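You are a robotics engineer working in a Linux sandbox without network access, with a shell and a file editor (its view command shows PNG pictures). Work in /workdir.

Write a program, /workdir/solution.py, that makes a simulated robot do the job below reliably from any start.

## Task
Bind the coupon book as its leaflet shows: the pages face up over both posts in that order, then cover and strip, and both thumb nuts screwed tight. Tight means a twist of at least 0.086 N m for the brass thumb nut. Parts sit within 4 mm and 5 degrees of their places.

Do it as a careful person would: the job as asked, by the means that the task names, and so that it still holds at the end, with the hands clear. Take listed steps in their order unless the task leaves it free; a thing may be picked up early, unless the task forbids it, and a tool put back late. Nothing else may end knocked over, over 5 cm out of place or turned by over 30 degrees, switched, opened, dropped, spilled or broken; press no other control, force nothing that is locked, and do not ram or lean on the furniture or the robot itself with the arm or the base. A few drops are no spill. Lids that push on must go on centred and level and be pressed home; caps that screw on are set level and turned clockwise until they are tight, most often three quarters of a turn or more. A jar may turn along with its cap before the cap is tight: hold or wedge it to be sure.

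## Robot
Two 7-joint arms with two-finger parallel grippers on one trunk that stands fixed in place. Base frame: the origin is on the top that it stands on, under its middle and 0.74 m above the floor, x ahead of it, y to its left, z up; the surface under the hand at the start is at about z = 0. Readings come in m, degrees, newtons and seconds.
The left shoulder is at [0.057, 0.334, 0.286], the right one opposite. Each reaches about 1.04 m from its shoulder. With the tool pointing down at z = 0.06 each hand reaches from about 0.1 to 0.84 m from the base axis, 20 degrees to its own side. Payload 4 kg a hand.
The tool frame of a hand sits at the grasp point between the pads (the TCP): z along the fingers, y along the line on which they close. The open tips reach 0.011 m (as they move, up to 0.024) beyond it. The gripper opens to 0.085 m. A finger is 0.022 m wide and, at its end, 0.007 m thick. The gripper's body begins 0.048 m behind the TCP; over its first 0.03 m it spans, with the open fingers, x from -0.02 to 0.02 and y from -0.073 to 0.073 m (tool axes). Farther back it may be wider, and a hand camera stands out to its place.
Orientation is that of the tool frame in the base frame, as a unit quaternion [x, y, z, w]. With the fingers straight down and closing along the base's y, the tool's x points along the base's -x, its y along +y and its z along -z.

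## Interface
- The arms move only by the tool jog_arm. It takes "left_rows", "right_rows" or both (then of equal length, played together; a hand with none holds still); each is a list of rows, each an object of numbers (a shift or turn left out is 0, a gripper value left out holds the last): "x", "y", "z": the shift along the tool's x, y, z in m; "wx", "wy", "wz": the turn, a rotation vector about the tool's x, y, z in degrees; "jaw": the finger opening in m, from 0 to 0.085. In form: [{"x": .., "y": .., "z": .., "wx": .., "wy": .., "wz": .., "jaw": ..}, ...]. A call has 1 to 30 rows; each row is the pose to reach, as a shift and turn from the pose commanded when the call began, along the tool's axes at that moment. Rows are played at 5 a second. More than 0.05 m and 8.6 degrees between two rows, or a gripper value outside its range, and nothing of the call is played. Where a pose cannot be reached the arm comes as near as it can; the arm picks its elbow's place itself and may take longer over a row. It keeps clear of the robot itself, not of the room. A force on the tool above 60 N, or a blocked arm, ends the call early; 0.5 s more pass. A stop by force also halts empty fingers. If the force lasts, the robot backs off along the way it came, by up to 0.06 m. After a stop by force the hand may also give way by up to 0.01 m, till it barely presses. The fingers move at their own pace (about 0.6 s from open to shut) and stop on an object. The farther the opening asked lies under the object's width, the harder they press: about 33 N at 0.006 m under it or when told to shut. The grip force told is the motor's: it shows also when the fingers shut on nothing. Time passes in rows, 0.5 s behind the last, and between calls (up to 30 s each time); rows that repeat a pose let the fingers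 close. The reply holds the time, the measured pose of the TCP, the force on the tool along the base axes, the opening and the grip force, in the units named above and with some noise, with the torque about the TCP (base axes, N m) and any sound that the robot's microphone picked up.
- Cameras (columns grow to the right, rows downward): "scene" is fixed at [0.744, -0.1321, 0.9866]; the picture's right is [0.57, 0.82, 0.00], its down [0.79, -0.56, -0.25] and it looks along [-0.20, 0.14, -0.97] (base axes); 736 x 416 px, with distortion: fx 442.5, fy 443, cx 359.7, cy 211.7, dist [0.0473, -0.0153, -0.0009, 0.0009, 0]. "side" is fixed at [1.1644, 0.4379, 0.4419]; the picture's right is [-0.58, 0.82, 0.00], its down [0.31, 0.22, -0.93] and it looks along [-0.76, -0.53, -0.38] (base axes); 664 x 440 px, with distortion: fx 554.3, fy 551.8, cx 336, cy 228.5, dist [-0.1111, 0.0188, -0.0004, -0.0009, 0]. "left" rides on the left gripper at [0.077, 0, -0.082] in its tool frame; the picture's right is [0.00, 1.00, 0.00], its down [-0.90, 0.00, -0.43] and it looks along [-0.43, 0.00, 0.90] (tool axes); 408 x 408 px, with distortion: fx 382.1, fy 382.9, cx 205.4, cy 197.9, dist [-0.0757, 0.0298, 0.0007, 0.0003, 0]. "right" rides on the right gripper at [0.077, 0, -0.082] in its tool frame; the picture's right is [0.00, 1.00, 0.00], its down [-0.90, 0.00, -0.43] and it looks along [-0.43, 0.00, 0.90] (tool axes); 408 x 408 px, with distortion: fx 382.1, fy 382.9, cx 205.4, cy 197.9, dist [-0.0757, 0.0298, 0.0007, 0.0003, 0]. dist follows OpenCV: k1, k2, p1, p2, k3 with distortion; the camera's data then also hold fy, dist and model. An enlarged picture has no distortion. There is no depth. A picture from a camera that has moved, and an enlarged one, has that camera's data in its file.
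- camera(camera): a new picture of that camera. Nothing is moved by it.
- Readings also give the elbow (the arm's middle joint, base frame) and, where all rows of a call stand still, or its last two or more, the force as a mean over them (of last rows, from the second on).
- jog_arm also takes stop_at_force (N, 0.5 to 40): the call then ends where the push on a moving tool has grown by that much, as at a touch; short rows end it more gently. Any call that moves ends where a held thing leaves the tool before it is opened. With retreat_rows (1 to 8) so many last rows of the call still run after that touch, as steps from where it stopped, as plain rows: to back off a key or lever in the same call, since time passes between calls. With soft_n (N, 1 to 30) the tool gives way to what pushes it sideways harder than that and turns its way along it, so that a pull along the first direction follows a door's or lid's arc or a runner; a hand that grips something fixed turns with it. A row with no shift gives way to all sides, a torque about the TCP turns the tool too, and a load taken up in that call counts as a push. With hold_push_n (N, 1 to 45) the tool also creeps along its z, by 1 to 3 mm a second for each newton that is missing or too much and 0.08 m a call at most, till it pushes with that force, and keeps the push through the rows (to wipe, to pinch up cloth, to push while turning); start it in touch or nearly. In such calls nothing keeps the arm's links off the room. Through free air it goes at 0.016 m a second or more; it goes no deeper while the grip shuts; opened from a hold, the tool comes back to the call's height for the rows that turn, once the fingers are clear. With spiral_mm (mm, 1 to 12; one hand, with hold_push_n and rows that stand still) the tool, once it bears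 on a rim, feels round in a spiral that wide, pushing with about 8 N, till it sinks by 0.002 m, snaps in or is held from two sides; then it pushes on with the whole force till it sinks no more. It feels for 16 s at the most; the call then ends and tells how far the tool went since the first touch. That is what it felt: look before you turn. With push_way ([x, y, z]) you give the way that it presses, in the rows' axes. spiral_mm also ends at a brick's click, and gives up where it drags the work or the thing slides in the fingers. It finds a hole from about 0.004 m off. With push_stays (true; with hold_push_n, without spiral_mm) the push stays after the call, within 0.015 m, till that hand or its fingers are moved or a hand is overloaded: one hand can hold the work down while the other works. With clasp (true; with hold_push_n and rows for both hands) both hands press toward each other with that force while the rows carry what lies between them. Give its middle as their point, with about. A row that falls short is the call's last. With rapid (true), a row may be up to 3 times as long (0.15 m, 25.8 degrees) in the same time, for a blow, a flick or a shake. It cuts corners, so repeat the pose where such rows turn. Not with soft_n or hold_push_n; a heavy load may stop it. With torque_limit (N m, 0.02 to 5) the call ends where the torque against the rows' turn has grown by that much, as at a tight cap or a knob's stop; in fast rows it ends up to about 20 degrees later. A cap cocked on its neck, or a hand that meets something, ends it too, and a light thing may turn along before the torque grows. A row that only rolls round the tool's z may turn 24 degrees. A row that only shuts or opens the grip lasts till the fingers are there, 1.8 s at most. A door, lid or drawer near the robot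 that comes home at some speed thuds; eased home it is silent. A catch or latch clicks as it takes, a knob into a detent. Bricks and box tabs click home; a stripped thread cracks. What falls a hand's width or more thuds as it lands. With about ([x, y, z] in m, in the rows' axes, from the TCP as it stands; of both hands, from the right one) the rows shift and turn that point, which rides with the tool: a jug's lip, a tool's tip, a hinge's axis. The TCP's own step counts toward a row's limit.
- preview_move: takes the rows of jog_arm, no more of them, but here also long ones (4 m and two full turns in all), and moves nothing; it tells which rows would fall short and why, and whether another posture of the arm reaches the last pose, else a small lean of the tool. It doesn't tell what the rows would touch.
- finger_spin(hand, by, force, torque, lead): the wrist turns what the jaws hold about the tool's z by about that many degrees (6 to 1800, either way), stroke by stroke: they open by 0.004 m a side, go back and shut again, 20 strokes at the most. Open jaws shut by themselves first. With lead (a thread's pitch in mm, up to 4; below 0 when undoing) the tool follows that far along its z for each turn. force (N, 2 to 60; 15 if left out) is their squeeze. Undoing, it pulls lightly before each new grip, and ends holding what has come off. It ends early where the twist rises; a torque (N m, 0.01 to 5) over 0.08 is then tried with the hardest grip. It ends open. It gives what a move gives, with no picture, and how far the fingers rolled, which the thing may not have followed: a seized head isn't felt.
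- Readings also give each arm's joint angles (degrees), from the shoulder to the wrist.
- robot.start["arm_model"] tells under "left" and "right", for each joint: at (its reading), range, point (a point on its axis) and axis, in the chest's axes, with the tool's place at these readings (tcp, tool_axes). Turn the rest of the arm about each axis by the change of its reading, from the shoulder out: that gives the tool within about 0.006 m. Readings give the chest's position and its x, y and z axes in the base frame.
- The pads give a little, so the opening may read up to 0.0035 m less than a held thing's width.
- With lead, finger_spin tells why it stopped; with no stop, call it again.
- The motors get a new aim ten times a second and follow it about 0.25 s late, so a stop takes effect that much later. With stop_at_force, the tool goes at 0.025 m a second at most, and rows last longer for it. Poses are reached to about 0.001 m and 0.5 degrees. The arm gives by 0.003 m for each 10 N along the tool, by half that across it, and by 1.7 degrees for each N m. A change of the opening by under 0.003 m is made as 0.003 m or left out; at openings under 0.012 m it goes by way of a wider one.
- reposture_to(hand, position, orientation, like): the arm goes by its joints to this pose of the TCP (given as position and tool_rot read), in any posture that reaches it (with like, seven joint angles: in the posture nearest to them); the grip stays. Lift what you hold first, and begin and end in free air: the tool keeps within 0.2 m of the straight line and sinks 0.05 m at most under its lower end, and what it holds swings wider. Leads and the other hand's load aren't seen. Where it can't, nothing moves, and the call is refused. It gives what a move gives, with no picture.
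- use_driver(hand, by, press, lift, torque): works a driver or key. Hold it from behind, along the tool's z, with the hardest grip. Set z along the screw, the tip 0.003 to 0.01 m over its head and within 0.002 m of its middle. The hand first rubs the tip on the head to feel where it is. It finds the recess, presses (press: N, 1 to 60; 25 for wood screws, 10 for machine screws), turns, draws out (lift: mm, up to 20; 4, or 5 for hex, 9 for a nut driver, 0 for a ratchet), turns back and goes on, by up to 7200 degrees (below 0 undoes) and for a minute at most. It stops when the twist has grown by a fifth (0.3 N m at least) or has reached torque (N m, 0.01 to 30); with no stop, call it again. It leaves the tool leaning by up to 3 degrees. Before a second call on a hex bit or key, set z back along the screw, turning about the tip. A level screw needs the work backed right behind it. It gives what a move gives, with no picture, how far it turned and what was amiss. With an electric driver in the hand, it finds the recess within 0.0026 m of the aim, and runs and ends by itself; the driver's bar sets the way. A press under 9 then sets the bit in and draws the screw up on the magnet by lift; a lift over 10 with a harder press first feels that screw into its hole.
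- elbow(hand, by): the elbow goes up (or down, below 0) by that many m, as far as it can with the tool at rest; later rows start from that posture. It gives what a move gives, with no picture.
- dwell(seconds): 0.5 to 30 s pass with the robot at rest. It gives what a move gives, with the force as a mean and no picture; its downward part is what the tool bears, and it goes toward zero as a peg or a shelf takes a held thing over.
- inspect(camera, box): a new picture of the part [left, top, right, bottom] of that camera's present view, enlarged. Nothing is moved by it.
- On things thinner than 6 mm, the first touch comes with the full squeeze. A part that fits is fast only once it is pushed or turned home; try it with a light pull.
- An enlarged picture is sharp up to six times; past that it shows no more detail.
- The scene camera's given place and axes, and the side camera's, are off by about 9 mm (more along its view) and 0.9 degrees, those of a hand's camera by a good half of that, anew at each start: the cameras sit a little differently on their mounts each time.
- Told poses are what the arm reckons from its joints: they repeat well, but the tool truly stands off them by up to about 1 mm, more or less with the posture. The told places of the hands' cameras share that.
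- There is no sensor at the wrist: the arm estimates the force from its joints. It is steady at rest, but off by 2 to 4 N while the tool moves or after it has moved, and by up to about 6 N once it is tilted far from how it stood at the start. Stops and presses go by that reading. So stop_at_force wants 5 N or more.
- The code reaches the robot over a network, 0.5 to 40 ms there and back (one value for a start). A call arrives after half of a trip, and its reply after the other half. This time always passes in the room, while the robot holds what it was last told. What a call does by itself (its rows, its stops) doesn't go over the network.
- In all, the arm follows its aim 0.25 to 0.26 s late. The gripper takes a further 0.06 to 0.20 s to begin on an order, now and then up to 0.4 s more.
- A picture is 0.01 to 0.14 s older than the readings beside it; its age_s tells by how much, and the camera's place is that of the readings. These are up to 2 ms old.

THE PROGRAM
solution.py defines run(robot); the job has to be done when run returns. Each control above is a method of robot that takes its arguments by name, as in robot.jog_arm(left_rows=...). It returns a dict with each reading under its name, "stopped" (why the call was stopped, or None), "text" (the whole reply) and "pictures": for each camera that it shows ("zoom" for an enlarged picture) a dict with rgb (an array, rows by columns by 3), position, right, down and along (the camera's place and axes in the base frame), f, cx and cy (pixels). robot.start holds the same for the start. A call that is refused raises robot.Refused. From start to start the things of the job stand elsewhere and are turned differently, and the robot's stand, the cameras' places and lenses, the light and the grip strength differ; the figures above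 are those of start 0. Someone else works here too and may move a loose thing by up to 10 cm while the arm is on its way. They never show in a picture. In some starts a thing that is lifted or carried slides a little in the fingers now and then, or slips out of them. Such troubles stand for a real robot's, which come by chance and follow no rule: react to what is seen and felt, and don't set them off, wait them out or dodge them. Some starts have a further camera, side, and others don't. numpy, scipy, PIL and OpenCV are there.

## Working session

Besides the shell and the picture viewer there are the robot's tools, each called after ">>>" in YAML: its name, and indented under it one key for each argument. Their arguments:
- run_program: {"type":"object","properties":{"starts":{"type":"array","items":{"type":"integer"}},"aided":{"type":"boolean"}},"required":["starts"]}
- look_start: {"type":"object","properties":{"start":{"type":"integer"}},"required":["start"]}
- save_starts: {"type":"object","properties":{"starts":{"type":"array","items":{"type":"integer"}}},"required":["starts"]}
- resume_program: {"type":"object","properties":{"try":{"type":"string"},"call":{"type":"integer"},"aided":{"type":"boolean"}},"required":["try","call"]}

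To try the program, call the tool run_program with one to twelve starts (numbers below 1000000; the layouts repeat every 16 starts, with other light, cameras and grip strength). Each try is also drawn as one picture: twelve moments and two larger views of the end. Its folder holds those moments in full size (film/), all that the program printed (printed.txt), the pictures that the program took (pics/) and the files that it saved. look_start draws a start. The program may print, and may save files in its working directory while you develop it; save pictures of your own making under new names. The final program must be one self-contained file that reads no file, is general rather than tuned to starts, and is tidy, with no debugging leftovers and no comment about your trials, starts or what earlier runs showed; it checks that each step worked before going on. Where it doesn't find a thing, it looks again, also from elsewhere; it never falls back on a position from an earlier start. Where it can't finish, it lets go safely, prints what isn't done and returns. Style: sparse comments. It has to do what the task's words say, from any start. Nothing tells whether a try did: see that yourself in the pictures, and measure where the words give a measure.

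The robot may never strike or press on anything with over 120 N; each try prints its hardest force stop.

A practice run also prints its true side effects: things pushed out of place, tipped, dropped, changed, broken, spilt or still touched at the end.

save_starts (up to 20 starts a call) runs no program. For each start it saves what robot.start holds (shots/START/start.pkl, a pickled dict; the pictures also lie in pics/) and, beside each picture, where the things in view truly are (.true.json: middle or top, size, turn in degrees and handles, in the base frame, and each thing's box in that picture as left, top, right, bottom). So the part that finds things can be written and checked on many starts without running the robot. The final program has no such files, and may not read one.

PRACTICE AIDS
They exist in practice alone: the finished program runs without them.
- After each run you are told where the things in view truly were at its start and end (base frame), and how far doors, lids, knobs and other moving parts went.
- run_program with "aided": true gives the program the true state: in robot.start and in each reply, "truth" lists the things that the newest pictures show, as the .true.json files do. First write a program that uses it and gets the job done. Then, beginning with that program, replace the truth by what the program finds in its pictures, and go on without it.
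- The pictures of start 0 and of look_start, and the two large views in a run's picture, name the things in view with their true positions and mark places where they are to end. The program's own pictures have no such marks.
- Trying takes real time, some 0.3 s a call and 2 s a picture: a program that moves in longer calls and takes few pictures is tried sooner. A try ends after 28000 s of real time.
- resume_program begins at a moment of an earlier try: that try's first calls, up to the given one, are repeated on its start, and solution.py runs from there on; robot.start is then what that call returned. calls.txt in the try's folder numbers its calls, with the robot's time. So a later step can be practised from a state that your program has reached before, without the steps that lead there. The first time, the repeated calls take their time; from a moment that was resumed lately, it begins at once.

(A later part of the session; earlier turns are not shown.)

```bash
cd /workdir; sed -n 1,430p dev/p3_task.py
```

```text
# ---------------------------------------------------------------- the job

CARRY = 0.085
# With a tip, the part is not yet fit for the posts: it is laid down again, the hand tipped so many degrees.
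Grasp = namedtuple('Grasp', 'pose width cost tip')


class Unfinished(Exception):
    pass


def agreed_mount(views, poses, height):
    """Set the views' mount so that the poses seen in each become one, at the given height."""
    relative = [inverse(view.pose) @ T for view, T in zip(views, poses)]
    centre = np.mean([T[:2, 3] for T in poses], axis=0)

    def place(x):
        return level(centre + x[6:8], height, heading(poses[0]) + np.degrees(x[8]))

    def misfit(x):
        errors = [untwist(inverse(place(x)) @ view.told @ twist(x[:6]) @ T) for view, T in zip(views, relative)]
        return np.r_[(np.array(errors) * [1, 1, 0.3, 0.02, 0.02, 0.05]).ravel() / (0.3 * MM),
                     x[:3] / (6 * MM), x[3:6] / 0.012]

    x = least_squares(misfit, np.zeros(9), loss='soft_l1', x_scale=0.001).x
    views[0].mount[:] = x[:6]
    return place(x)


def see_back(view, near, span):
    """The back's pose, or None. The jig's blocks are easily taken for its ends, so the posts decide.

    A camera that is not yet calibrated sees it too near or too far, so other heights are tried as well.
    """
    best, most = None, 0.48
    for z in near[2, 3] + np.array([0, 9, -9, 18, -18, 27, -27]) * MM:
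        for (_, guess), x in itertools.product(view.spot(BACK, near[:2, 3], span, z), (0, 4, -4, 8, -8, 12, -12)):
            guess = guess @ turn('z', 180 * (guess[:2, 0] @ near[:2, 0] < 0))
            T, _ = fit(BACK, guess @ shift(x * MM), [view], reaches=(5, 4, 3, 2, 1.5), slack=(5, 10, 10, 1, 1, 15))
            T, met = fit(Posts(), T, [view], reaches=(1.5, 1.5, 1, 0.7, 0.7), slack=(3, 3, 3, 2, 2, 2))
            if met > most:
                best, most = T, met
            if most > 0.75:
                break
        if most > 0.66:
            break
    note('back view', None if best is None else best[:3, 3] * 1000, most)  # dev
    return best


def crossing(views, points):
    """Where the cameras' rays through these points come nearest to each other."""
    a, b = np.zeros((3, 3)), np.zeros(3)
    for view, point in zip(views, points):
        ray = point - view.pose[:3, 3]
        across = np.eye(3) - np.outer(ray, ray) / (ray @ ray)
        a, b = a + across, b + across @ point
    return np.linalg.solve(a + 0.001 * np.eye(3), b + 0.001 * np.mean(points, axis=0))


def walnut_shows(view, T):
    """Whether the strip's colour is seen where it is thought to lie."""
    points = [[x * MM, y * MM, 0] for x in (-5, 0, 5) for y in (-26, -11, -7, -3, 3, 7, 11, 26)]
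    hsv = cv2.cvtColor(view.sample(view.rgb, view.project(apply(T, points))[None]) / 255, cv2.COLOR_RGB2HSV)
    return np.mean((STRIP.layers(hsv)[0] > 0.2) & (abs(hsv[..., 0] - 16) < 11)) > 0.65


def best_small(part, starts, views):
    """The best credible fit of the strip or a nut from these starts, and the share of its edges met."""
    best, most = starts[0], 0.0
    for start in starts:
        T, _ = fit(part, start, views, reaches=(4, 4, 3, 3, 2.5, 2), slack=(6, 6, 10, 15, 20, 20))
        T, met = fit(part, T, views, reaches=(2.5, 2, 1.5, 1, 0.7), slack=(4, 4, 6, 12, 12, 12))
        if met > most and 2 * MM < T[2, 3] < 55 * MM and (part is NUT or all(walnut_shows(view, T) for view in views)):
            best, most = T, met
        if most > 0.85:
            break
    return best, most


def fit_small(part, views, guesses):
    """The pose of the strip or a nut that lies anyhow and is roughly seen at a guess in each view, or None."""
    centres = [T[:3, 3] for T in guesses]
    if part is STRIP:
        first, second = map(heading, guesses)
        along = turn('z', first + wrap(2 * (second - first)) / 4)
        ways = [along @ turn('x', slope) @ turn('y', tip) for slope in (0, 22, -22, 45, -45) for tip in range(0, 180, 30)]
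    else:
        ways = [np.eye(4)] + [turn('z', angle) @ turn('y', 90) for angle in range(0, 180, 30)]
    places = crossing(views, centres), np.mean(centres, axis=0)
    T, met = best_small(part, [shift(*place) @ way for way in ways for place in places], views)
    if part is STRIP and met:
        T, met = best_small(part, [T @ shift(y=y * MM) for y in (0, 3, -3, 6, -6, 10, -10)], views)
    note('fit', part.name, T[:3, 3] * 1000, heading(T, 1), lean(T), np.array([met]))  # dev
    if met < (0.6 if part is STRIP else 0.45):
        return None
    return T @ FLIP if T[2, 2] < 0 else T


def bore_shade(view, T):
    """How bright the middle of the nut's end that faces the camera is, against the ring around it."""
    end = np.sign(apply(inverse(T), view.pose[:3, 3])[2]) * NUT_BODY / 2
    rings = np.array([view.project(apply(T, at_height(circle(0, 0, r * MM, 24), end))) for r in (1.2, 4.4)])
    inner, outer = view.sample(view.rgb, rings)[..., 1] + 4
    return float(np.median(inner / outer))


def fit_around(part, seat, view, slack, spread=0, lifts=(0,), reaches=(2, 1.5, 1, 0.7, 0.5)):
    """The part's best fit from starts up to spread mm round its seat and so many mm above it, and the share met."""
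    best, most = seat, 0.0
    for x, y in sorted(itertools.product(range(-spread, spread + 1), repeat=2), key=np.linalg.norm):
        for z in lifts:
            T, met = fit(part, seat @ shift(x * MM, y * MM, z * MM), [view], reaches=reaches, slack=slack)
            if met > most:
                best, most = T, met
        if most > 0.72:
            break
    note('around', part.name, apply(inverse(seat), best[:3, 3]) * 1000, lean(best), most, (x, y))  # dev
    return best, most


def from_above(T, yaw, x, depth, width):
    """The upright tool, x mm ahead of the part's middle and with its fingertips depth mm below it."""
    return upright(T[:2, 3], T[2, 3] - depth * MM + tip_reach(width), yaw) @ shift(x * MM)


def sheet_grasps(part, T):
    reach = tip_reach(WIDTH)
    for x, depth in itertools.product((46, 40, 32, 22), (7.5, 5)):
        G = T @ shift(x * MM, 0, part.thick / 2 + reach - depth * MM) @ FLIP
        yield Grasp(G, WIDTH, abs(x - 46) / 20 + (7.5 - depth) / 4, None)
    # A sheet that lies flat is only caught by the corners of the pads.
    for x, tip in itertools.product((48, 38, 25, 10), (17, -15)):
        G = T @ shift(x * MM, 0, -part.thick / 2 - 0.5 * MM) @ FLIP @ turn('y', tip)
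        yield Grasp(G @ shift(np.sign(tip) * 11 * MM, 0, -reach), WIDTH, 1.5 + abs(x - 48) / 20 + (tip < 0) / 4, None)


def strip_grasps(part, T):
    for yaw in heading(T, 1) + np.array([-90, 90]):
        for x in (0, 3, -3, 6, -6):
            if lean(T) < 15:
                G = T @ turn('z', yaw - heading(T, 1) + 90) @ FLIP @ shift(x * MM, 0, 2.5 * MM - tip_reach(WIDTH))
                yield Grasp(G, WIDTH, abs(x) / 8, None)
            elif abs(T[2, 1]) < 0.2 and (lean(T) > 75 or abs(wrap(yaw - heading(T, 2))) < 90):
                yield Grasp(from_above(T, yaw, x, 4.5, WIDTH), WIDTH, abs(x - 3) / 8, np.clip(lean(T) - 40, 0, 62))
        # With an end propped up or hemmed in, it is first moved by its sides.
        width = part.length if abs(T[2, 0]) < 0.7 else part.thick
        for x in (0, 8, -8, 16, -16):
            yield Grasp(from_above(T, yaw + 90, x, 2.5, width), width, 5 + abs(x) / 16, 0)


def nut_grasps(part, T):
    around = np.arange(0, 360, 15)
    if lean(T) < 20:
        for yaw, x in itertools.product(around, (0, -2, 2, -4, 4, -6, 6)):
            yield Grasp(from_above(T, yaw, x, 3, part.width), part.width, abs(x) / 8, None)
        return
    for yaw in [heading(T, 2)] if lean(T) < 160 else around[::2]:
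        for x in (5, 3, 1, -1):
            yield Grasp(from_above(T, yaw, x, 5, part.width), part.width, abs(x - 5) / 8, np.clip(lean(T) - 28, 0, 62))
    # In a tight place any grip will do to move it out.
    for side, x in itertools.product((0, 90, 180, 270), (0, 5, -5, 9, -9)):
        width = NUT_HEIGHT if side % 180 and lean(T) < 160 else part.width
        yield Grasp(from_above(T, heading(T, 2) + side, x, 4, width), width, 5 + abs(x) / 8, 0)


def grasps(part, T, far=False):
    """The ways to take the part. A small one that lies far out may be fetched nearer with the hand leaning."""
    for grasp in (nut_grasps if part is NUT else strip_grasps if part is STRIP else sheet_grasps)(part, T):
        yield grasp
        reach = tip_reach(grasp.width)
        for tip in (-25, -15, 15, 25) if far and part in SMALL else ():
            corner = grasp.pose @ shift(-np.sign(tip) * 7 * MM, 0, reach) @ turn('y', tip)
            yield Grasp(corner @ shift(np.sign(tip) * 11 * MM, 0, -reach), grasp.width, grasp.cost + 1 + abs(tip) / 25,
                        min((grasp.tip or 0) + tip, 62))


class Binder:
    def __init__(self, robot):
        self.robot = robot
        self.hands = [Hand(robot, 'left'), Hand(robot, 'right')]
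        # The site is where the book lay at first; the board and the leaflet are reckoned from it.
        self.site = self.book = None
        self.stack = BOARD_TOP + BACK.thick
        self.scene_error = np.zeros(2)
        self.scene_views, self.loose, self.homes = [], [], {}
        self.top, self.carried, self.book_checked = BACK, None, False

    # ---- getting about

    def unfold(self, hand):
        """Turn the wrist over, so that it can roll far both ways from how it works."""
        hand.lift(HIGH + 0.02)
        for goal in (hand.rest, shift(0.08, -0.06 * hand.side, 0.03) @ hand.rest, raised(hand.rest, 0.08)):
            try:
                hand.call('reposture_to', position=goal[:3, 3].tolist(), like=[-45, 15, -45, 85, -160, -85, -15],
                          orientation=Rotation.from_matrix(goal[:3, :3]).as_quat().tolist())
            except self.robot.Refused:
                continue
            if not hand.folded():
                hand.parked = hand.move(hand.rest)
                return
        raise Unfinished(f'the {hand.name} arm could not take its working posture')

    def gate(self, z):
        """Over the book, where a hand can rise and sink clear of the leaflet."""
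        return upright(apply(self.site, [-0.03, 0, 0]), z, heading(self.site))

    def park(self, hand):
        if not hand.parked:
            hand.lift(CARRY)
            hand.parked = hand.move(self.gate(0.2), self.gate(HIGH - 0.03), hand.rest, jaw=0.085, step=48 * MM)
        if not hand.parked or hand.folded():
            self.unfold(hand)

    def travel(self, hand, goal, jaw=None):
        """Bring the hand to goal over the top of everything on the board."""
        for other in self.hands:
            if other is not hand or hand.folded() and not hand.holds():
                self.park(other)
        if hand.parked:
            hand.parked = False
            hand.move(self.gate(HIGH - 0.03), self.gate(0.2), step=48 * MM)
        up = [raised(T, CARRY - T[2, 3]) for T in (hand.aim, goal) if T[2, 3] < CARRY - MM]
        return hand.move(*up, goal, jaw=jaw, step=25 * MM if hand.holds() else 40 * MM)

    def peer(self, hand, point, z, yaw):
        """Bring the open hand over point for a look, but not so near the leaflet that its camera could brush it."""
        beyond = max(0, apply(inverse(self.site), point)[0] - 0.105)
        self.travel(hand, hand.hover(point[:2] - beyond * self.site[:2, 0], z, yaw), jaw=0.085)

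    def nearest_hand(self, T):
        def cost(hand):
            reach = apart(T[:2, 3], hand.shoulder)
            return reach + ramp(reach, 0.7, 0.76) - 0.04 * (not hand.parked) + 0.06 * hand.misses

        return min(self.hands, key=cost)

    def obstacles(self, beside):
        """Boxes that the hand keeps off, as (pose, half sizes)."""
        site, book = (level(T[:2, 3], 0, heading(T)) for T in (self.site, self.book))
        boxes = [(site, (1, 1, 0)), (site @ shift(-0.03), (0.17, 0.4, BOARD_TOP)), (book, (0.079, 0.037, JIG_TOP)),
                 (book, (0.077, 0.033, self.stack)), (book @ shift(HOLE_X), (8 * MM, 0.027, self.stack + STRIP.thick)),
                 (site @ shift(0.15) @ turn('y', 27) @ shift(0.1, 0, 0.15), (0.1, 0.35, 0.16))]
        boxes += [(book @ shift(*hole), (NUT_RADIUS, NUT_RADIUS, 0.055)) for hole in BACK.holes]
        boxes += [(level(T[:2, 3], 0, heading(T)), (0.045, 0.021, BATTEN_TOP)) for T in self.homes.values()]
        boxes += [(shift(*xy), (9 * MM, 9 * MM, BOARD_TOP + 15 * MM)) for xy in self.loose if apart(xy, beside) > 14 * MM]
        return boxes

    def clearance(self, T, jaws, beside):
        """The least distance between the hand at T and the things round the part at beside."""
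        body = [[x, y, -0.048] for x in (-0.02, 0.02) for y in (-0.073, 0, 0.073)]
        body += [[x, y, z] for x, z in ((0.06, -0.08), (0.1, -0.07), (0.11, -0.095)) for y in (-0.03, 0.03)]
        body += [[*xy, z] for xy in circle(0, 0, 0.05, 8) for z in (-0.15, -0.23, -0.33)]
        body += [[x, y * (max(jaws) / 2 + 0.02), -0.01] for x in (-0.013, 0.013) for y in (-1, 1)]
        points = np.vstack([apply(T, body)] + [fingertips(T, jaw) for jaw in jaws])
        least = np.inf
        for box, half in self.obstacles(beside):
            local = apply(inverse(box), points)
            out = abs(local) - half
            # Only a box's top counts, and standing just above it is no fault.
            above = local[:, 2] - half[2]
            out[:, 2] = above + 6 * MM * (above > 0)
            least = min(least, out.max(1).min())
        return least

    def headroom(self, points):
        """How far these points of an arm are above the least height at which it passes the leaflet."""
        x, y, z = apply(inverse(self.site), points).T
        return np.where((x < 0.4) & (abs(y) < 0.33), z - np.minimum(0.325, 2 * x - 0.15), 1).min()

    # ---- finding

    def scene(self, point=None, size=None):
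        for hand in self.hands:
            self.park(hand)
        lens = self.robot.start['pictures']['scene']
        box = [0, 0, *lens['rgb'].shape[1::-1]]
        if point is not None:
            box = zoom_box(lens, apply(inverse(View(lens).pose), point), size)
        picture = self.robot.inspect(camera='scene', box=box)['pictures']['zoom']
        keep_picture(None, picture)  # dev
        view = View(picture)
        view.told = shift(*-self.scene_error) @ view.told
        return view

    def workspace(self, points):
        """The board and the table round it as far as a hand reaches, without the leaflet and the floor."""
        x, y, _ = np.moveaxis(apply(inverse(self.site), points), -1, 0)
        reach = np.min([np.linalg.norm(points[..., :2] - hand.shoulder, axis=-1) for hand in self.hands], axis=0)
        return (x > -0.235) & (x < 0.15) & (abs(y) < 0.55) & (reach > 0.2) & (reach < 0.85)

    def find_book(self):
        for _ in range(2):
            view = self.scene()
            for _, T in view.spot(BACK, (0.45, 0), 0.45, BOARD_TOP + BACK.thick / 2, count=3, cell=4 * MM):
                pages = [view.spot(page, T[:2, 3], 0.35, BATTEN_TOP, cell=4 * MM) for page in PAGES[:3]]
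                if sum(found[0][1][:2, 0] @ T[:2, 0] for found in pages if found) < 0:
                    T = T @ turn('z', 180)
                self.site = self.book = T
                left, right = self.hands
                if self.calibrate(right) and (self.calibrate(left) or self.calibrate(left)):
                    self.scene_error = T[:2, 3] - self.book[:2, 3]
                    view.told = shift(*-self.scene_error) @ view.told
                    self.scene_views = [view]
                    return
        raise Unfinished('the back with its posts was not found')

    def calibrate(self, hand):
        """Look at the back from several sides: this gives the camera's true place, and the posts'."""
        height = BOARD_TOP + BACK.thick / 2
        book, views, poses = self.book, [], []
        hand.mount[:] = 0
        for x, y, z, roll in ((0, 0, 0.14, 0), (0, 0, 0.11, 80), (0, 0, 0.11, -80), (-0.01, 0.04, 0.11, 0),
                              (0.008, 0, 0.07, 0), (0, 0, 0.12, 45), (0, 0, 0.12, -45)):
            goal = upright(apply(book, [x, y, 0]), z, heading(book))
            roll = np.clip(hand.roll(goal) + roll, -130, 170) - hand.roll(goal)
            self.travel(hand, goal @ turn('z', hand.side * roll), jaw=0.085)
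            view = hand.look()
            T = see_back(view, book, 0.07 if views else 0.12)
            if T is not None:
                views.append(view)
                poses.append(T)
                book = level(T[:2, 3], T[2, 3], heading(T)) if len(views) == 1 else book
            if len(views) == 5 or roll and not views:
                break
        if len(views) < 4:
            return False
        T = agreed_mount(views, poses, height)
        T, met = fit(Posts(), T, views, reaches=(1.5, 1, 0.7, 0.7, 0.5), slack=(5, 5, 0.05, 0.1, 0.1, 5), calibrate=True)
        note('mount', hand.name, hand.mount[:3] * 1000, np.degrees(hand.mount[3:]), T[:3, 3] * 1000, heading(T), met)  # dev
        self.site = self.book = hand.book = level(T[:2, 3], height, heading(T))
        return met > 0.45

    def follow_book(self, hand):
        """The board is loose: look whether the book still lies where it did."""
        self.travel(hand, self.gate(0.13), jaw=0.085)
        view = hand.look()
        if self.top is BACK:
            T = see_back(view, self.book, 0.12)
        else:
            T = self.fit_sheet(self.top, view, self.book[:2, 3], 0.12, self.stack - self.top.thick / 2)
        note('book', None if T is None else ((T - hand.book)[:2, 3] * 1000, heading(inverse(hand.book) @ T)))  # dev
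        self.book_checked = T is not None
        if T is None:
            return
        self.book = level(T[:2, 3], self.book[2, 3], heading(T))
        for either in self.hands:
            if max(map(apart, apply(self.book, BACK.holes), apply(either.book, BACK.holes))) > 2 * MM:
                either.book = self.book

    def candidates(self, part, fresh, tried=()):
        """Where the scene camera sees something like the part, likeliest first."""
        def likelihood(score, T):
            x, y, _ = apply(inverse(self.book), T[:3, 3])
            doubts = sum(apart(T[:2, 3], xy) < 0.025 for xy in tried) + 2 * (part is NUT and self.by_post(T, 0.022))
            return score * 0.45 ** (doubts + int(abs(x + 0.03) > 0.17 or abs(y) > 0.4 or BACK.box(x, y, 10 * MM)))

        small = part in SMALL
        spots = [apply(self.site, [-0.04, y, 0]) for y in ((0, -0.3, 0.3) if small else (0,))]
        if fresh or len(self.scene_views) != len(spots):
            self.scene_views = [self.scene(spot, 0.42 if small else 1.0) for spot in spots]
        found = []
        for view, spot in zip(self.scene_views, spots):
            found += view.spot(part, spot, 0.26 if small else 0.5, 0.016, self.workspace, count=4,
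                               cell=None if small else 4 * MM)
        places = []
        for score, T in sorted(found, key=lambda pair: -likelihood(*pair)):
            if all(apart(T[:2, 3], other[:2, 3]) > 16 * MM for other in places):
                places.append(T)
                note('candidate', part.name, round(score, 2), round(likelihood(score, T), 2), T[:3, 3] * 1000, heading(T))  # dev
        return places

    def guesses(self, part, near):
        """Places to look for the part, each with how far round it. Things get moved, so the scene is seen anew."""
        if near is not None:
            yield near, 0.08
        tried = []
        for attempt in range(6):
            places = self.candidates(part, attempt > 0 or near is not None or part in SMALL, tried)
            if part in SMALL:
                self.loose = [T[:2, 3] for T in self.candidates(NUT, False)[:2]]
            if places:
                tried.append(places[0][:2, 3])
                yield places[0], 0.05
        for y, x in itertools.product((0, 0.13, -0.13, 0.26, -0.26, 0.39, -0.39), (0.05, -0.05, -0.16)):
            if self.workspace(apply(self.site, [x, y, 0])):
                yield self.site @ shift(x, y), 0.09

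    def find(self, part, near):
        """The hand that is over the part, and the part's pose as that hand sees it."""
        for guess, span in self.guesses(part, near):
            hand = self.nearest_hand(guess)
            T = self.measure_small(hand, part, guess, span) if part in SMALL else self.measure_sheet(hand, part, guess)
            if T is not None:
                return hand, T
        raise Unfinished(f'the {part.name} was not found')

    def fit_sheet(self, part, view, centre, span, height=BATTEN_TOP):
        best, most = None, 0.5
        for _, guess in view.spot(part, centre, span, height, self.workspace):
            other_way = guess @ shift(2 * part.mark[:, 0].mean()) @ turn('z', 180)
            for start, dz in itertools.product((guess, other_way), (0, -9 * MM, 12 * MM)):
                T, _ = fit(part, view.slide(start, height + dz), [view], reaches=(8, 7, 6, 5, 4, 3), slack=[14] * 6)
                T, met = fit(part, T, [view], reaches=(4, 3, 2, 1.5, 1, 0.7), slack=[10] * 6)
                note('sheet', part.name, T[:3, 3] * 1000, heading(T), lean(T), met)  # dev
                if met > most:
                    best, most = T, met
                if most > 0.75:
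                    break
        return best

    def measure_sheet(self, hand, part, guess):
        for _ in range(2):
            self.peer(hand, guess[:3, 3], 0.13, heading(guess))
            view = hand.look()
            T = self.fit_sheet(part, view, guess[:2, 3], 0.11)
            if T is None or apart(T[:2, 3], guess[:2, 3]) < 0.035:
                return T
            guess = T
        return T

    def measure_small(self, hand, part, guess, span):
        self.peer(hand, guess[:3, 3] - 0.025 * self.site[:3, 0], 0.12, heading(self.site))
        wide = hand.look()
        seen = [(score, self.onto_book(wide, T))
                for score, T in wide.spot(part, guess[:2, 3], span, 0.014, self.workspace, count=4)]
        note('small', part.name, [(round(s, 2), T[:3, 3] * 1000) for s, T in seen])  # dev
```

```bash
cd /workdir; sed -n 430,860p dev/p3_task.py; cat dev/p9_dev.py
```

```text
        note('small', part.name, [(round(s, 2), T[:3, 3] * 1000) for s, T in seen])  # dev
        seen.sort(key=lambda pair: 3 * apart(pair[1][:2, 3], guess[:2, 3]) - pair[0])
        for score, rough in seen[:3 if self.by_post(guess, 0.06) else 2]:
            T, views = self.from_both_sides(hand, part, rough, 40)
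            if T is None and score > 0.45:
                T, views = self.from_both_sides(hand, part, rough, 100)
            if T is not None and part is STRIP:
                return T
            if T is not None and not self.by_post(T, 8 * MM):
                return self.open_end_down(hand, T, views)
        return None

    def from_both_sides(self, hand, part, rough, angle):
        """The small part's pose, or None, and the two close views that gave it."""
        size, stray = (0.1, 0.02) if part is STRIP else (0.07, 0.013)
        views, guesses = [], []
        for side in (-angle, angle):
            views.append(self.look_from(hand, rough[:3, 3], heading(self.site) + side, size))
            spotted = views[-1].spot(part, rough[:2, 3], stray, rough[2, 3])
            if not spotted:
                return None, views
            guesses.append(spotted[0][1])
        return fit_small(part, views, guesses) if apart(*(view.pose[:2, 3] for view in views)) > 0.03 else None, views

    def onto_book(self, view, T):
        """Where a small part that is seen at T lies, if the book is under it."""
        high = view.slide(T, self.stack + 5 * MM)
        return high if BACK.box(*apply(inverse(self.book), high[:3, 3])[:2]) else T

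    def by_post(self, T, reach):
        return min(apart(T[:2, 3], post) for post in apply(self.book, BACK.holes)) < reach

    def look_from(self, hand, point, yaw, size):
        """A close picture of point, with the camera out toward yaw."""
        self.peer(hand, apply(level(point, 0, yaw), [-0.01, 0, 0]), max(CARRY, point[2] + 0.05), yaw)
        return hand.look(point, size)

    def open_end_down(self, hand, T, views):
        """Turn the nut's frame so that its bore lies on the -z side."""
        if lean(T) < 45:
            shades = [bore_shade(view, T) for view in views]
            note('shade top', shades)  # dev
            return T @ FLIP if min(shades) < 0.6 else T
        ends = sorted((T, T @ FLIP), key=lambda end: hand.strain(upright(T[:2, 3], 0, heading(end, 2))))
        shades = []
        for end in ends:
            ahead = apply(end, [0, 0, 0.016])
            if ahead[2] < self.stack and BACK.box(*apply(inverse(self.book), ahead)[:2]):
                # The book hides this end: it is the open one unless the other is.
                shades.append(0.7)
                continue
            view = self.look_from(hand, ahead, heading(end, 2), 0.08)
            shades.append(bore_shade(view, fit(NUT, end, [view], reaches=(1.5, 1, 0.7), slack=(1, 1, 1, 3, 3, 3))[0]))
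            note('shade end', shades)  # dev
            if shades[-1] < 0.5:
                break
        return ends[int(np.argmin(shades))] @ FLIP

    # ---- picking up

    def pick(self, hand, part, T, attempt):
        """Take the part and lift it. Gives the grasp and the part's pose in the tool's frame, which may be None."""
        options = []
        for grasp in grasps(part, T, apart(T[:2, 3], hand.shoulder) > EASY_REACH):
            room = self.clearance(grasp.pose, (grasp.width, grasp.width + 11 * MM), T[:2, 3])
            crowding = 2 * ramp(-room, -4 * MM, 0) + 6 * ramp(-room, -1 * MM, 4 * MM)
            options.append((hand.strain(grasp.pose) + grasp.cost + crowding, crowding, grasp))
        least = min(crowding for _, crowding, _ in options)
        options = [grasp for _, crowding, grasp in sorted(options, key=lambda option: option[0]) if crowding < least + 5]
        grasp = options[2 * (attempt // 2) % len(options)]
        G, opening = grasp.pose, grasp.width + 11 * MM
        note('grasp', part.name, G[:3, 3] * 1000, heading(G), lean(G @ FLIP), 'room', self.clearance(G, (grasp.width, opening), T[:2, 3]) * 1000, 'roll', hand.roll(G), 'of', len(options), grasp[1:])  # dev
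        back_off = (22 if part in SMALL else 16) * MM
        if not self.travel(hand, G @ shift(z=-back_off), jaw=opening):
            return grasp, None
        seen, met = fit(part, T, [hand.look_at(part, T)], reaches=(2, 1.5, 1, 0.7), slack=(1.5, 1.5, 1.5, 2, 2, 2))
        note('still there', (seen - T)[:3, 3] * 1000, met)  # dev
        if met < 0.35 and attempt % 3 < 2:
            return grasp, None
        if met > 0.6:
            G, T = (shift(*(seen - T)[:2, 3]) @ pose for pose in (G, T))
        hand.anchor()
        # The open fingers are shorter: go as deep as they will be when shut, to feel the ground.
        growth = tip_reach(grasp.width) - tip_reach(opening)
        if hand.feel(G @ shift(z=3 * MM - back_off), G @ shift(z=growth)):
            hand.move(G)
        else:
            short = -apply(inverse(G), hand.pose[:3, 3])[2] + growth
            note('touched early', short * 1000)  # dev
            if short > 4 * MM:
                hand.move(G @ shift(z=-back_off - 10 * MM))
                return grasp, None
            hand.move(G @ shift(z=-short))
        if not hand.clasp(grasp.width):
            hand.let_go()
            return grasp, None
        held = inverse(hand.pose) @ T
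        held[1, 3] = 0
        self.carried = hand, part, held
        hand.move(raised(hand.aim, 15 * MM), step=8 * MM)
        return grasp, held if hand.holds() else None

    def held_pose(self, hand, part, held, views):
        """How the part lies in the fingers now: its pose in the tool's frame, or None."""
        if not hand.holds():
            return None
        slack = (3, 1, 1.5, 3, 3, 3) if part in SMALL else (6, 2, 6, 3, 8, 3)
        best, most = None, 0.4
        for tip, x, z in itertools.product((0, -12, 12), (0, -4, 4, -9, 9), (0, 3, -3)):
            start = shift(x * MM, 0, z * MM) @ shift(*held[:3, 3]) @ turn('y', tip) @ shift(*-held[:3, 3]) @ held
            T, met = fit(part, hand.pose @ start, views, reaches=(3, 2, 1.5, 1, 0.7, 0.5), slack=slack)
            worth = met - 0.02 * np.hypot(x, z) - 0.005 * abs(tip)
            if worth > most:
                best, most = T, worth
            if met > 0.72 and best is T:
                break
        if best is None:
            return None
        best = inverse(hand.pose) @ best
        if part is NUT:
            # The fingers hide its sides, so its distance can't be seen.
            sight = best[:3, 3] - apply(inverse(hand.pose), views[0].pose[:3, 3])
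            best[:3, 3] += sight * (held[2, 3] - best[2, 3]) / sight[2]
        note('held', part.name, best[:3, 3] * 1000, np.degrees(untwist(best @ FLIP)[3:]), most, (x, z, tip), 'was', held[:3, 3] * 1000)  # dev
        return best

    def resting_places(self, hand, part, held, tip):
        """Tool poses that set the held part on the board with the hand tipped so far, best first."""
        spots = [(x, y) for x in (-0.13, -0.11, -0.15) for y in (0, 0.03, -0.03)] if part in SMALL else []
        spots += [(x, hand.side * y) for x in (-0.08, 0.0) for y in (-0.31, 0.31)]
        options = [(0, self.homes[part] @ inverse(held))] if part in self.homes else []
        for x, y in spots:
            spot = apply(self.site, [x, y, 0])
            room = min([apart(spot, xy) for xy in self.loose if apart(xy, hand.pose[:2, 3]) > 20 * MM] + [0.06])
            for yaw in heading(self.site) + np.arange(0, 360, 15 if tip else 30 if part in SMALL else 360):
                G = upright(spot, 0, yaw) @ turn('y', tip)
                G = shift(*(spot - apply(G, held[:3, 3]))[:2]) @ G
                lowest = min(fingertips(G, hand.width)[:, 2].min() - 2 * MM, apply(G @ held, part.hull)[:, 2].min())
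                G = raised(G, BOARD_TOP - lowest)
                room_hand = self.clearance(G, (hand.width, hand.width + 11 * MM), hand.pose[:2, 3])
                # Tipped outward the wrist would straighten, and tipped inward reach its end.
                wrist = abs(tip) / 60 * abs(abs(wrap(yaw - hand.bearing(G))) - 105) / 30
                crowding = 8 * ramp(-room_hand, -7 * MM, 0) + 4 * ramp(-room, -0.06, -0.03)
                crowding += 8 * ramp(-self.headroom(hand.links(G)), -10 * MM, 20 * MM)
                again = 0 if tip else min(hand.strain(grasp.pose) + grasp.cost for grasp in grasps(part, G @ held))
                options.append((hand.strain(G) + wrist + crowding + again + abs(y), G))
        options.sort(key=lambda option: option[0])
        note('places', np.array([cost for cost, _ in options[:8]]))  # dev
        return [G for _, G in options]

    def lay_down(self, hand, part, held, tip=0.0):
        """Put the held part back, or on a free spot of the board. Gives where it lies."""
        for G in self.resting_places(hand, part, held, tip)[:16]:
            over, above = upright(G[:2, 3], CARRY, heading(G, 1) + 90), raised(G, 0.1 if tip else 0.06)
            note('lay', G[:3, 3] * 1000, heading(over), hand.roll(G), self.headroom(hand.links(G)) * 1000)  # dev
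            if not hand.holds():
                break
            if not self.travel(hand, over) or not hand.reaches(above, G):
                continue
            clear = hand.move(above, step=25 * MM)
            if tip:
                elbow = np.array(hand.reply[hand.name + '_elbow']) - [0, 0, 0.06]
                clear &= self.headroom(hand.links(G, elbow)) > -5 * MM
                note('headroom', self.headroom(hand.links(G, elbow)) * 1000, elbow * 1000)  # dev
            if clear and hand.move(raised(G, 35 * MM), raised(G, 12 * MM), step=25 * MM):
                hand.wait()
                hand.feel(raised(G, -6 * MM), force=7, step=2 * MM)
                hand.move(raised(hand.aim, 0.4 * MM))
                hand.grip(hand.width + 8 * MM)
                hand.move(hand.aim @ shift(z=-25 * MM), above, over, step=25 * MM)
                return level(apply(G, held[:3, 3]), 0, heading(self.site))
            hand.move(above, over)
        if not hand.holds():
            return level(hand.pose[:2, 3], 0, heading(self.site))
        if tip:
            return self.lay_down(hand, part, held)
        raise Unfinished(f'no place was found to put the {part.name} down')

    # ---- binding

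    def sight_posts(self, hand, view, posts):
        """The posts' tips as this view has them, for the back has some play in its jig. None if they don't show."""
        ends = Posts(posts)
        T, met = fit_around(ends, hand.book, view, (1.5, 1.5, 0.7, 0.3, 0.1, 1), 3, reaches=(1.5, 1.2, 1, 0.7, 0.5, 0.4))
        return apply(T, ends.tips) if met > 0.55 else None

    def look_at_posts(self, hand, part):
        close = hand.look(apply(hand.book, Posts().tips).mean(0), 0.08)
        return [close] if part in SMALL else [close, hand.look(settled=True)]

    def over(self, hand, part, held, tips, gap):
        """The tool's pose that holds the part level, its holes this far above the tips."""
        T = level(tips.mean(0), tips[:, 2].mean() + part.thick / 2 + gap, heading(hand.book))
        if part is NUT:
            return T @ turn('z', -90 - heading(inverse(held), 1)) @ inverse(held)
        T = level(T[:2, 3], T[2, 3], np.degrees(np.arctan2(*(tips[1] - tips[0])[1::-1])) - 90)
        G = T @ shift(-part.holes[0, 0]) @ inverse(held)
        return T @ turn('z', 180) @ inverse(held) if part is STRIP and G[:2, 0] @ T[:2, 0] < 0 else G

    def align(self, hand, part, held, posts):
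        """Sight the held part and the posts together, and come down to just above them.

        Gives the part's pose in the tool's frame, the posts' tips and the tool's pose at first touch.
        """
        expected = apply(hand.book, Posts(posts).tips)
        aside = shift(*(-12 * MM * hand.book[:3, 0]))
        for _ in range(4):
            if not self.travel(hand, aside @ self.over(hand, part, held, expected, 14 * MM)):
                return None
            views = self.look_at_posts(hand, part)
            before, held = held, self.held_pose(hand, part, held, views)
            if held is None or lean(held @ FLIP) > 30:
                return None
            self.carried = hand, part, held
            change = untwist(inverse(before) @ held)
            if np.linalg.norm(change[:3]) < 3 * MM and np.linalg.norm(change[3:5]) < 0.05:
                break
        tips = self.sight_posts(hand, views[0], posts)
        if tips is None and not self.book_checked:
            return None
        tips = expected if tips is None else tips
        hand.book = shift(*(tips - expected).mean(0)[:2]) @ hand.book
        touch = self.over(hand, part, held, tips, 0)
        for gap in (8, 5, 2.5):
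            hand.anchor()
            if not hand.move(raised(touch, gap * MM), step=5 * MM):
                return None
        hand.anchor()
        return held, tips, touch

    def thread(self, hand, part, held, posts):
        """Lower the held part over the posts, and let go if it is over them."""
        for _ in range(3):
            aligned = self.align(hand, part, held, posts)
            if aligned is None:
                return
            held, tips, touch = aligned
            if part is NUT:
                self.lower_nut(hand, touch)
            # A nut is never lifted again: if the thread has hold of it, the book would come along.
            if part is NUT or self.lower_plate(hand, part, held, tips, touch):
                hand.let_go()
                return
            hand.move(raised(touch, 10 * MM), step=8 * MM)

    def lower_plate(self, hand, part, held, tips, touch):
        top = tips[:, 2].mean()
        room = fingertips(touch, part.width)[:, 2].min() - max(self.stack, JIG_TOP) - MM
        hand.feel(raised(touch, 0.7 * MM), raised(touch, -min(top - self.stack - 0.5 * MM, room)), force=7, step=2.5 * MM)
        held = self.held_pose(hand, part, held, [hand.look_at(part, shift(*tips.mean(0)), 0.08)])
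        if held is None:
            return False
        holes = apply(hand.pose @ held, part.holes)
        sunk = top - holes[:, 2].max() + part.thick / 2
        note('sunk', sunk * 1000, 'holes', (holes.mean(0) - tips.mean(0))[:2] * 1000)  # dev
        return sunk > 2.2 * MM and apart(holes.mean(0), tips.mean(0)) < 2.5 * MM

    def lower_nut(self, hand, touch):
        """Over its post the nut sinks about 3 mm. If it stands on the post's tip, the hand feels round."""
        hand.feel(raised(touch, 0.7 * MM), step=1.5 * MM)
        # The thread taking hold may end the first push early.
        for _ in range(2):
            hand.feel(raised(touch, -7 * MM), force=7, step=1.5 * MM)
            note('sunk', (touch - hand.pose)[2, 3] * 1000)  # dev
            if not hand.holds() or touch[2, 3] - hand.pose[2, 3] > 1.9 * MM:
                return
        hand.search(3)

    def seat(self, hand, part):
        """Where the plate belongs."""
        return level(apply(hand.book, [HOLE_X - part.holes[0, 0], 0, 0]), self.stack + part.thick / 2, heading(hand.book))

    def sight_plate(self, hand, part):
        """The pose of a plate that was let go on or near the book, or None."""
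        seat = self.seat(hand, part)
        self.travel(hand, upright(apply(hand.book, [0.03, 0, 0]), CARRY, heading(seat)), jaw=0.085)
        view = hand.look_at(part, seat)
        if part is STRIP:
            T, met = fit_around(STRIP, seat, view, (3, 3, 5, 5, 5, 3), 1, lifts=(0, 4, 8))
            return T if met > 0.5 and walnut_shows(view, T) else self.measure_small(hand, part, seat, 0.04)
        T = self.fit_sheet(part, view, seat[:2, 3], 0.05, seat[2, 3])
        return self.measure_sheet(hand, part, seat) if T is None else T

    def seated(self, hand, part):
        """Whether the plate lies over both posts. It is pressed down if it hangs."""
        for _ in range(3):
            T = self.sight_plate(hand, part)
            if T is None:
                return False
            holes = apply(inverse(self.seat(hand, part)) @ T, part.holes)
            off = holes[holes[:, 1].argsort()] - part.holes
            note('seated', part.name, off.ravel() * 1000, lean(T))  # dev
            if abs(off[:, :2]).max() > 2.5 * MM:
                return False
            if off[:, 2].max() < 1.8 * MM and lean(T) < 3:
                return True
            spot = apply(hand.book, [HOLE_X - (0 if part is STRIP else 0.016), 0, 0])
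            press = upright(spot, self.stack + part.thick + tip_reach(0), heading(hand.book))
            self.travel(hand, raised(press, 35 * MM), jaw=0.0)
            hand.feel(raised(press, -2 * MM), force=8)
            hand.move(raised(press, 35 * MM))
        return False

    def nut_gap(self, hand, post):
        """How far the nut on this post stands above the strip, or None if there is none."""
        for yaw in (0, 40, -40):
            if yaw:
                self.follow_book(hand)
            seat = self.seat(hand, STRIP)
            self.travel(hand, upright(seat[:2, 3], CARRY + 10 * MM, heading(seat) + yaw), jaw=0.085)
            view = hand.look(raised(seat, 5 * MM)[:3, 3], 0.08)
            strip, met = fit_around(STRIP, seat, view, (1.5, 1.5, 0.5, 0.5, 0.5, 1.5), 3)
            if met < 0.45:
                continue
            hand.book = level(apply(strip, [-HOLE_X, 0, 0]), hand.book[2, 3], heading(strip))
            seat = strip @ shift(*STRIP.holes[post]) @ shift(z=(STRIP.thick + NUT_HEIGHT) / 2)
            T, met = fit_around(NUT, seat, view, (0.7, 0.7, 3, 2, 2, 1), lifts=(0, 2, 4, 7))
            if met > 0.45 and apart(T[:2, 3], seat[:2, 3]) < 2.5 * MM:
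                return T[2, 3] - seat[2, 3]
        return None

    def spin(self, hand, post, by, torque, force=40):
        """Turn the nut on this post. True if its twist rose to the torque."""
        G = upright(apply(hand.book, BACK.holes[post]), self.stack + STRIP.thick + 4 * MM + tip_reach(NUT.width), 0)
        roll = 50 - 80 * hand.side * np.sign(by)
        G = G @ turn('z', hand.side * (roll - hand.roll(G)))
        if apart(hand.aim[:2, 3], G[:2, 3]) > 4 * MM or hand.aim[2, 3] > G[2, 3] + 10 * MM:
            self.travel(hand, raised(G, 22 * MM), jaw=NUT.width + 10 * MM)
            hand.anchor()
            if not hand.feel(raised(G, 16 * MM), G):
                hand.move(raised(G, 22 * MM))
                return False
        else:
            hand.unwind(roll)
            hand.move(G)
        hand.anchor()
        hand.move(G)
        reply = hand.call('finger_spin', by=by, force=force, torque=torque, lead=0.8 * np.sign(by))
        note('spin', by, torque, reply.get('fingers rolled'), reply['stopped'], hand.pose[:3, 3] * 1000, lean(hand.pose @ FLIP), reply[hand.name + '_joint angles'], reply['time_s'])  # dev
        hand.unwind(np.clip(hand.wound(), -100, 180))
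        return 'twist' in (reply['stopped'] or '')

    def tighten(self, hand, post):
        """Run the nut down and tighten it. False if it is not on the post."""
        jammed = False
        for _ in range(3):
            if self.nut_gap(hand, post) is None:
                return False
            if jammed:
                self.spin(hand, post, -200, 0.25)
            stopped = any(self.spin(hand, post, 720, 0.12, force=15) for _ in range(4))
            if stopped:
                self.spin(hand, post, 60, 0.15)
            gap = self.nut_gap(hand, post)
            jammed = stopped and gap is not None and gap > 2.5 * MM
            if stopped and gap is not None and not jammed:
                return True
        raise Unfinished('a thumb nut would not screw tight')

    def fetch(self, part, near, attempt):
        """Pick the part up lying level, standing it up first if need be. Gives (hand, held, place)."""
        for _ in range(5):
            hand, T = self.find(part, near)
            on_battens = abs(T[2, 3] - BATTEN_TOP - part.thick / 2) < 1.5 * MM and lean(T) < 2
            if part not in SMALL and on_battens and apart(T[:2, 3], self.book[:2, 3]) > 0.07:
                self.homes[part] = T
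            grasp, held = self.pick(hand, part, T, attempt)
            if held is None or grasp.tip is None:
                return hand, held, T
            near = self.lay_down(hand, part, held, grasp.tip)
        return hand, None, near

    def bind(self, part, posts):
        """Put the part on the posts, trying again wherever it has got to. Gives the hand that did it."""
        near, self.book_checked = None, False
        for hand in self.hands:
            hand.misses = 0
        for attempt in range(12):
            hand, held, near = self.fetch(part, near, attempt)
            if held is None:
                hand.misses += 1
                continue
            self.thread(hand, part, held, posts)
            if hand.holds():
                hand.lift(CARRY)
                near = self.lay_down(*self.carried)
            else:
                near = level(apply(hand.pose, held[:3, 3]), 0, heading(self.site))
                if self.tighten(hand, *posts) if part is NUT else self.seated(hand, part):
                    return hand
            self.follow_book(hand)
        raise Unfinished(f'the {part.name} would not go over the posts')

    def run(self):
        for hand in self.hands:
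            self.unfold(hand)
        self.find_book()
        for sheet in PAGES + [COVER]:
            self.bind(sheet, [0, 1])
            self.top, self.stack = sheet, self.stack + sheet.thick
        self.bind(STRIP, [0, 1])
        self.bind(NUT, [0])
        hand = self.bind(NUT, [1])
        # The second nut may have taken some load off the first.
        if not (self.spin(hand, 0, 60, 0.12) or self.tighten(hand, 0)):
            raise Unfinished('the first thumb nut could not be confirmed tight')

    def withdraw(self):
        """Put down what is still held, and take both hands away."""
        if self.carried and self.carried[0].holds():
            self.carried[0].lift(CARRY)
            self.lay_down(*self.carried)
        for hand in self.hands if self.site is not None else ():
            self.park(hand)


def run(robot):
    binder = Binder(robot)
    for step in (binder.run, binder.withdraw):
        try:
            step()
        except (Unfinished, robot.Refused) as trouble:
            print('Not done:', trouble)


import pickle as _pk
np.set_printoptions(precision=2, suppress=True, linewidth=250)
_LOG = open('log.txt', 'w'); _N = [0]
def note(*a):
    print(*[round(float(x), 3) if isinstance(x, (float, np.floating)) else x for x in a], file=_LOG, flush=True)
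def keep_picture(hand, picture):
    _N[0] += 1
    note('  picture', _N[0])
    _pk.dump(dict({k: v for k, v in picture.items() if k != 'rgb'}, hand=hand and (hand.name, hand.mount.copy(), hand.pose, hand.jaw)), open(f'v{_N[0]:03d}.pkl', 'wb'))
    cv2.imwrite(f'v{_N[0]:03d}.png', picture['rgb'][:, :, ::-1])
_seen = set()
def watch(reply):
    for line in reply['text'].split('\n'):
        if ('hardest' in line or 'sound' in line or 'heard' in line) and line not in _seen:
            note('WATCH', reply['time_s'], line)
            if 'hardest' in line: _seen.add(line)
```

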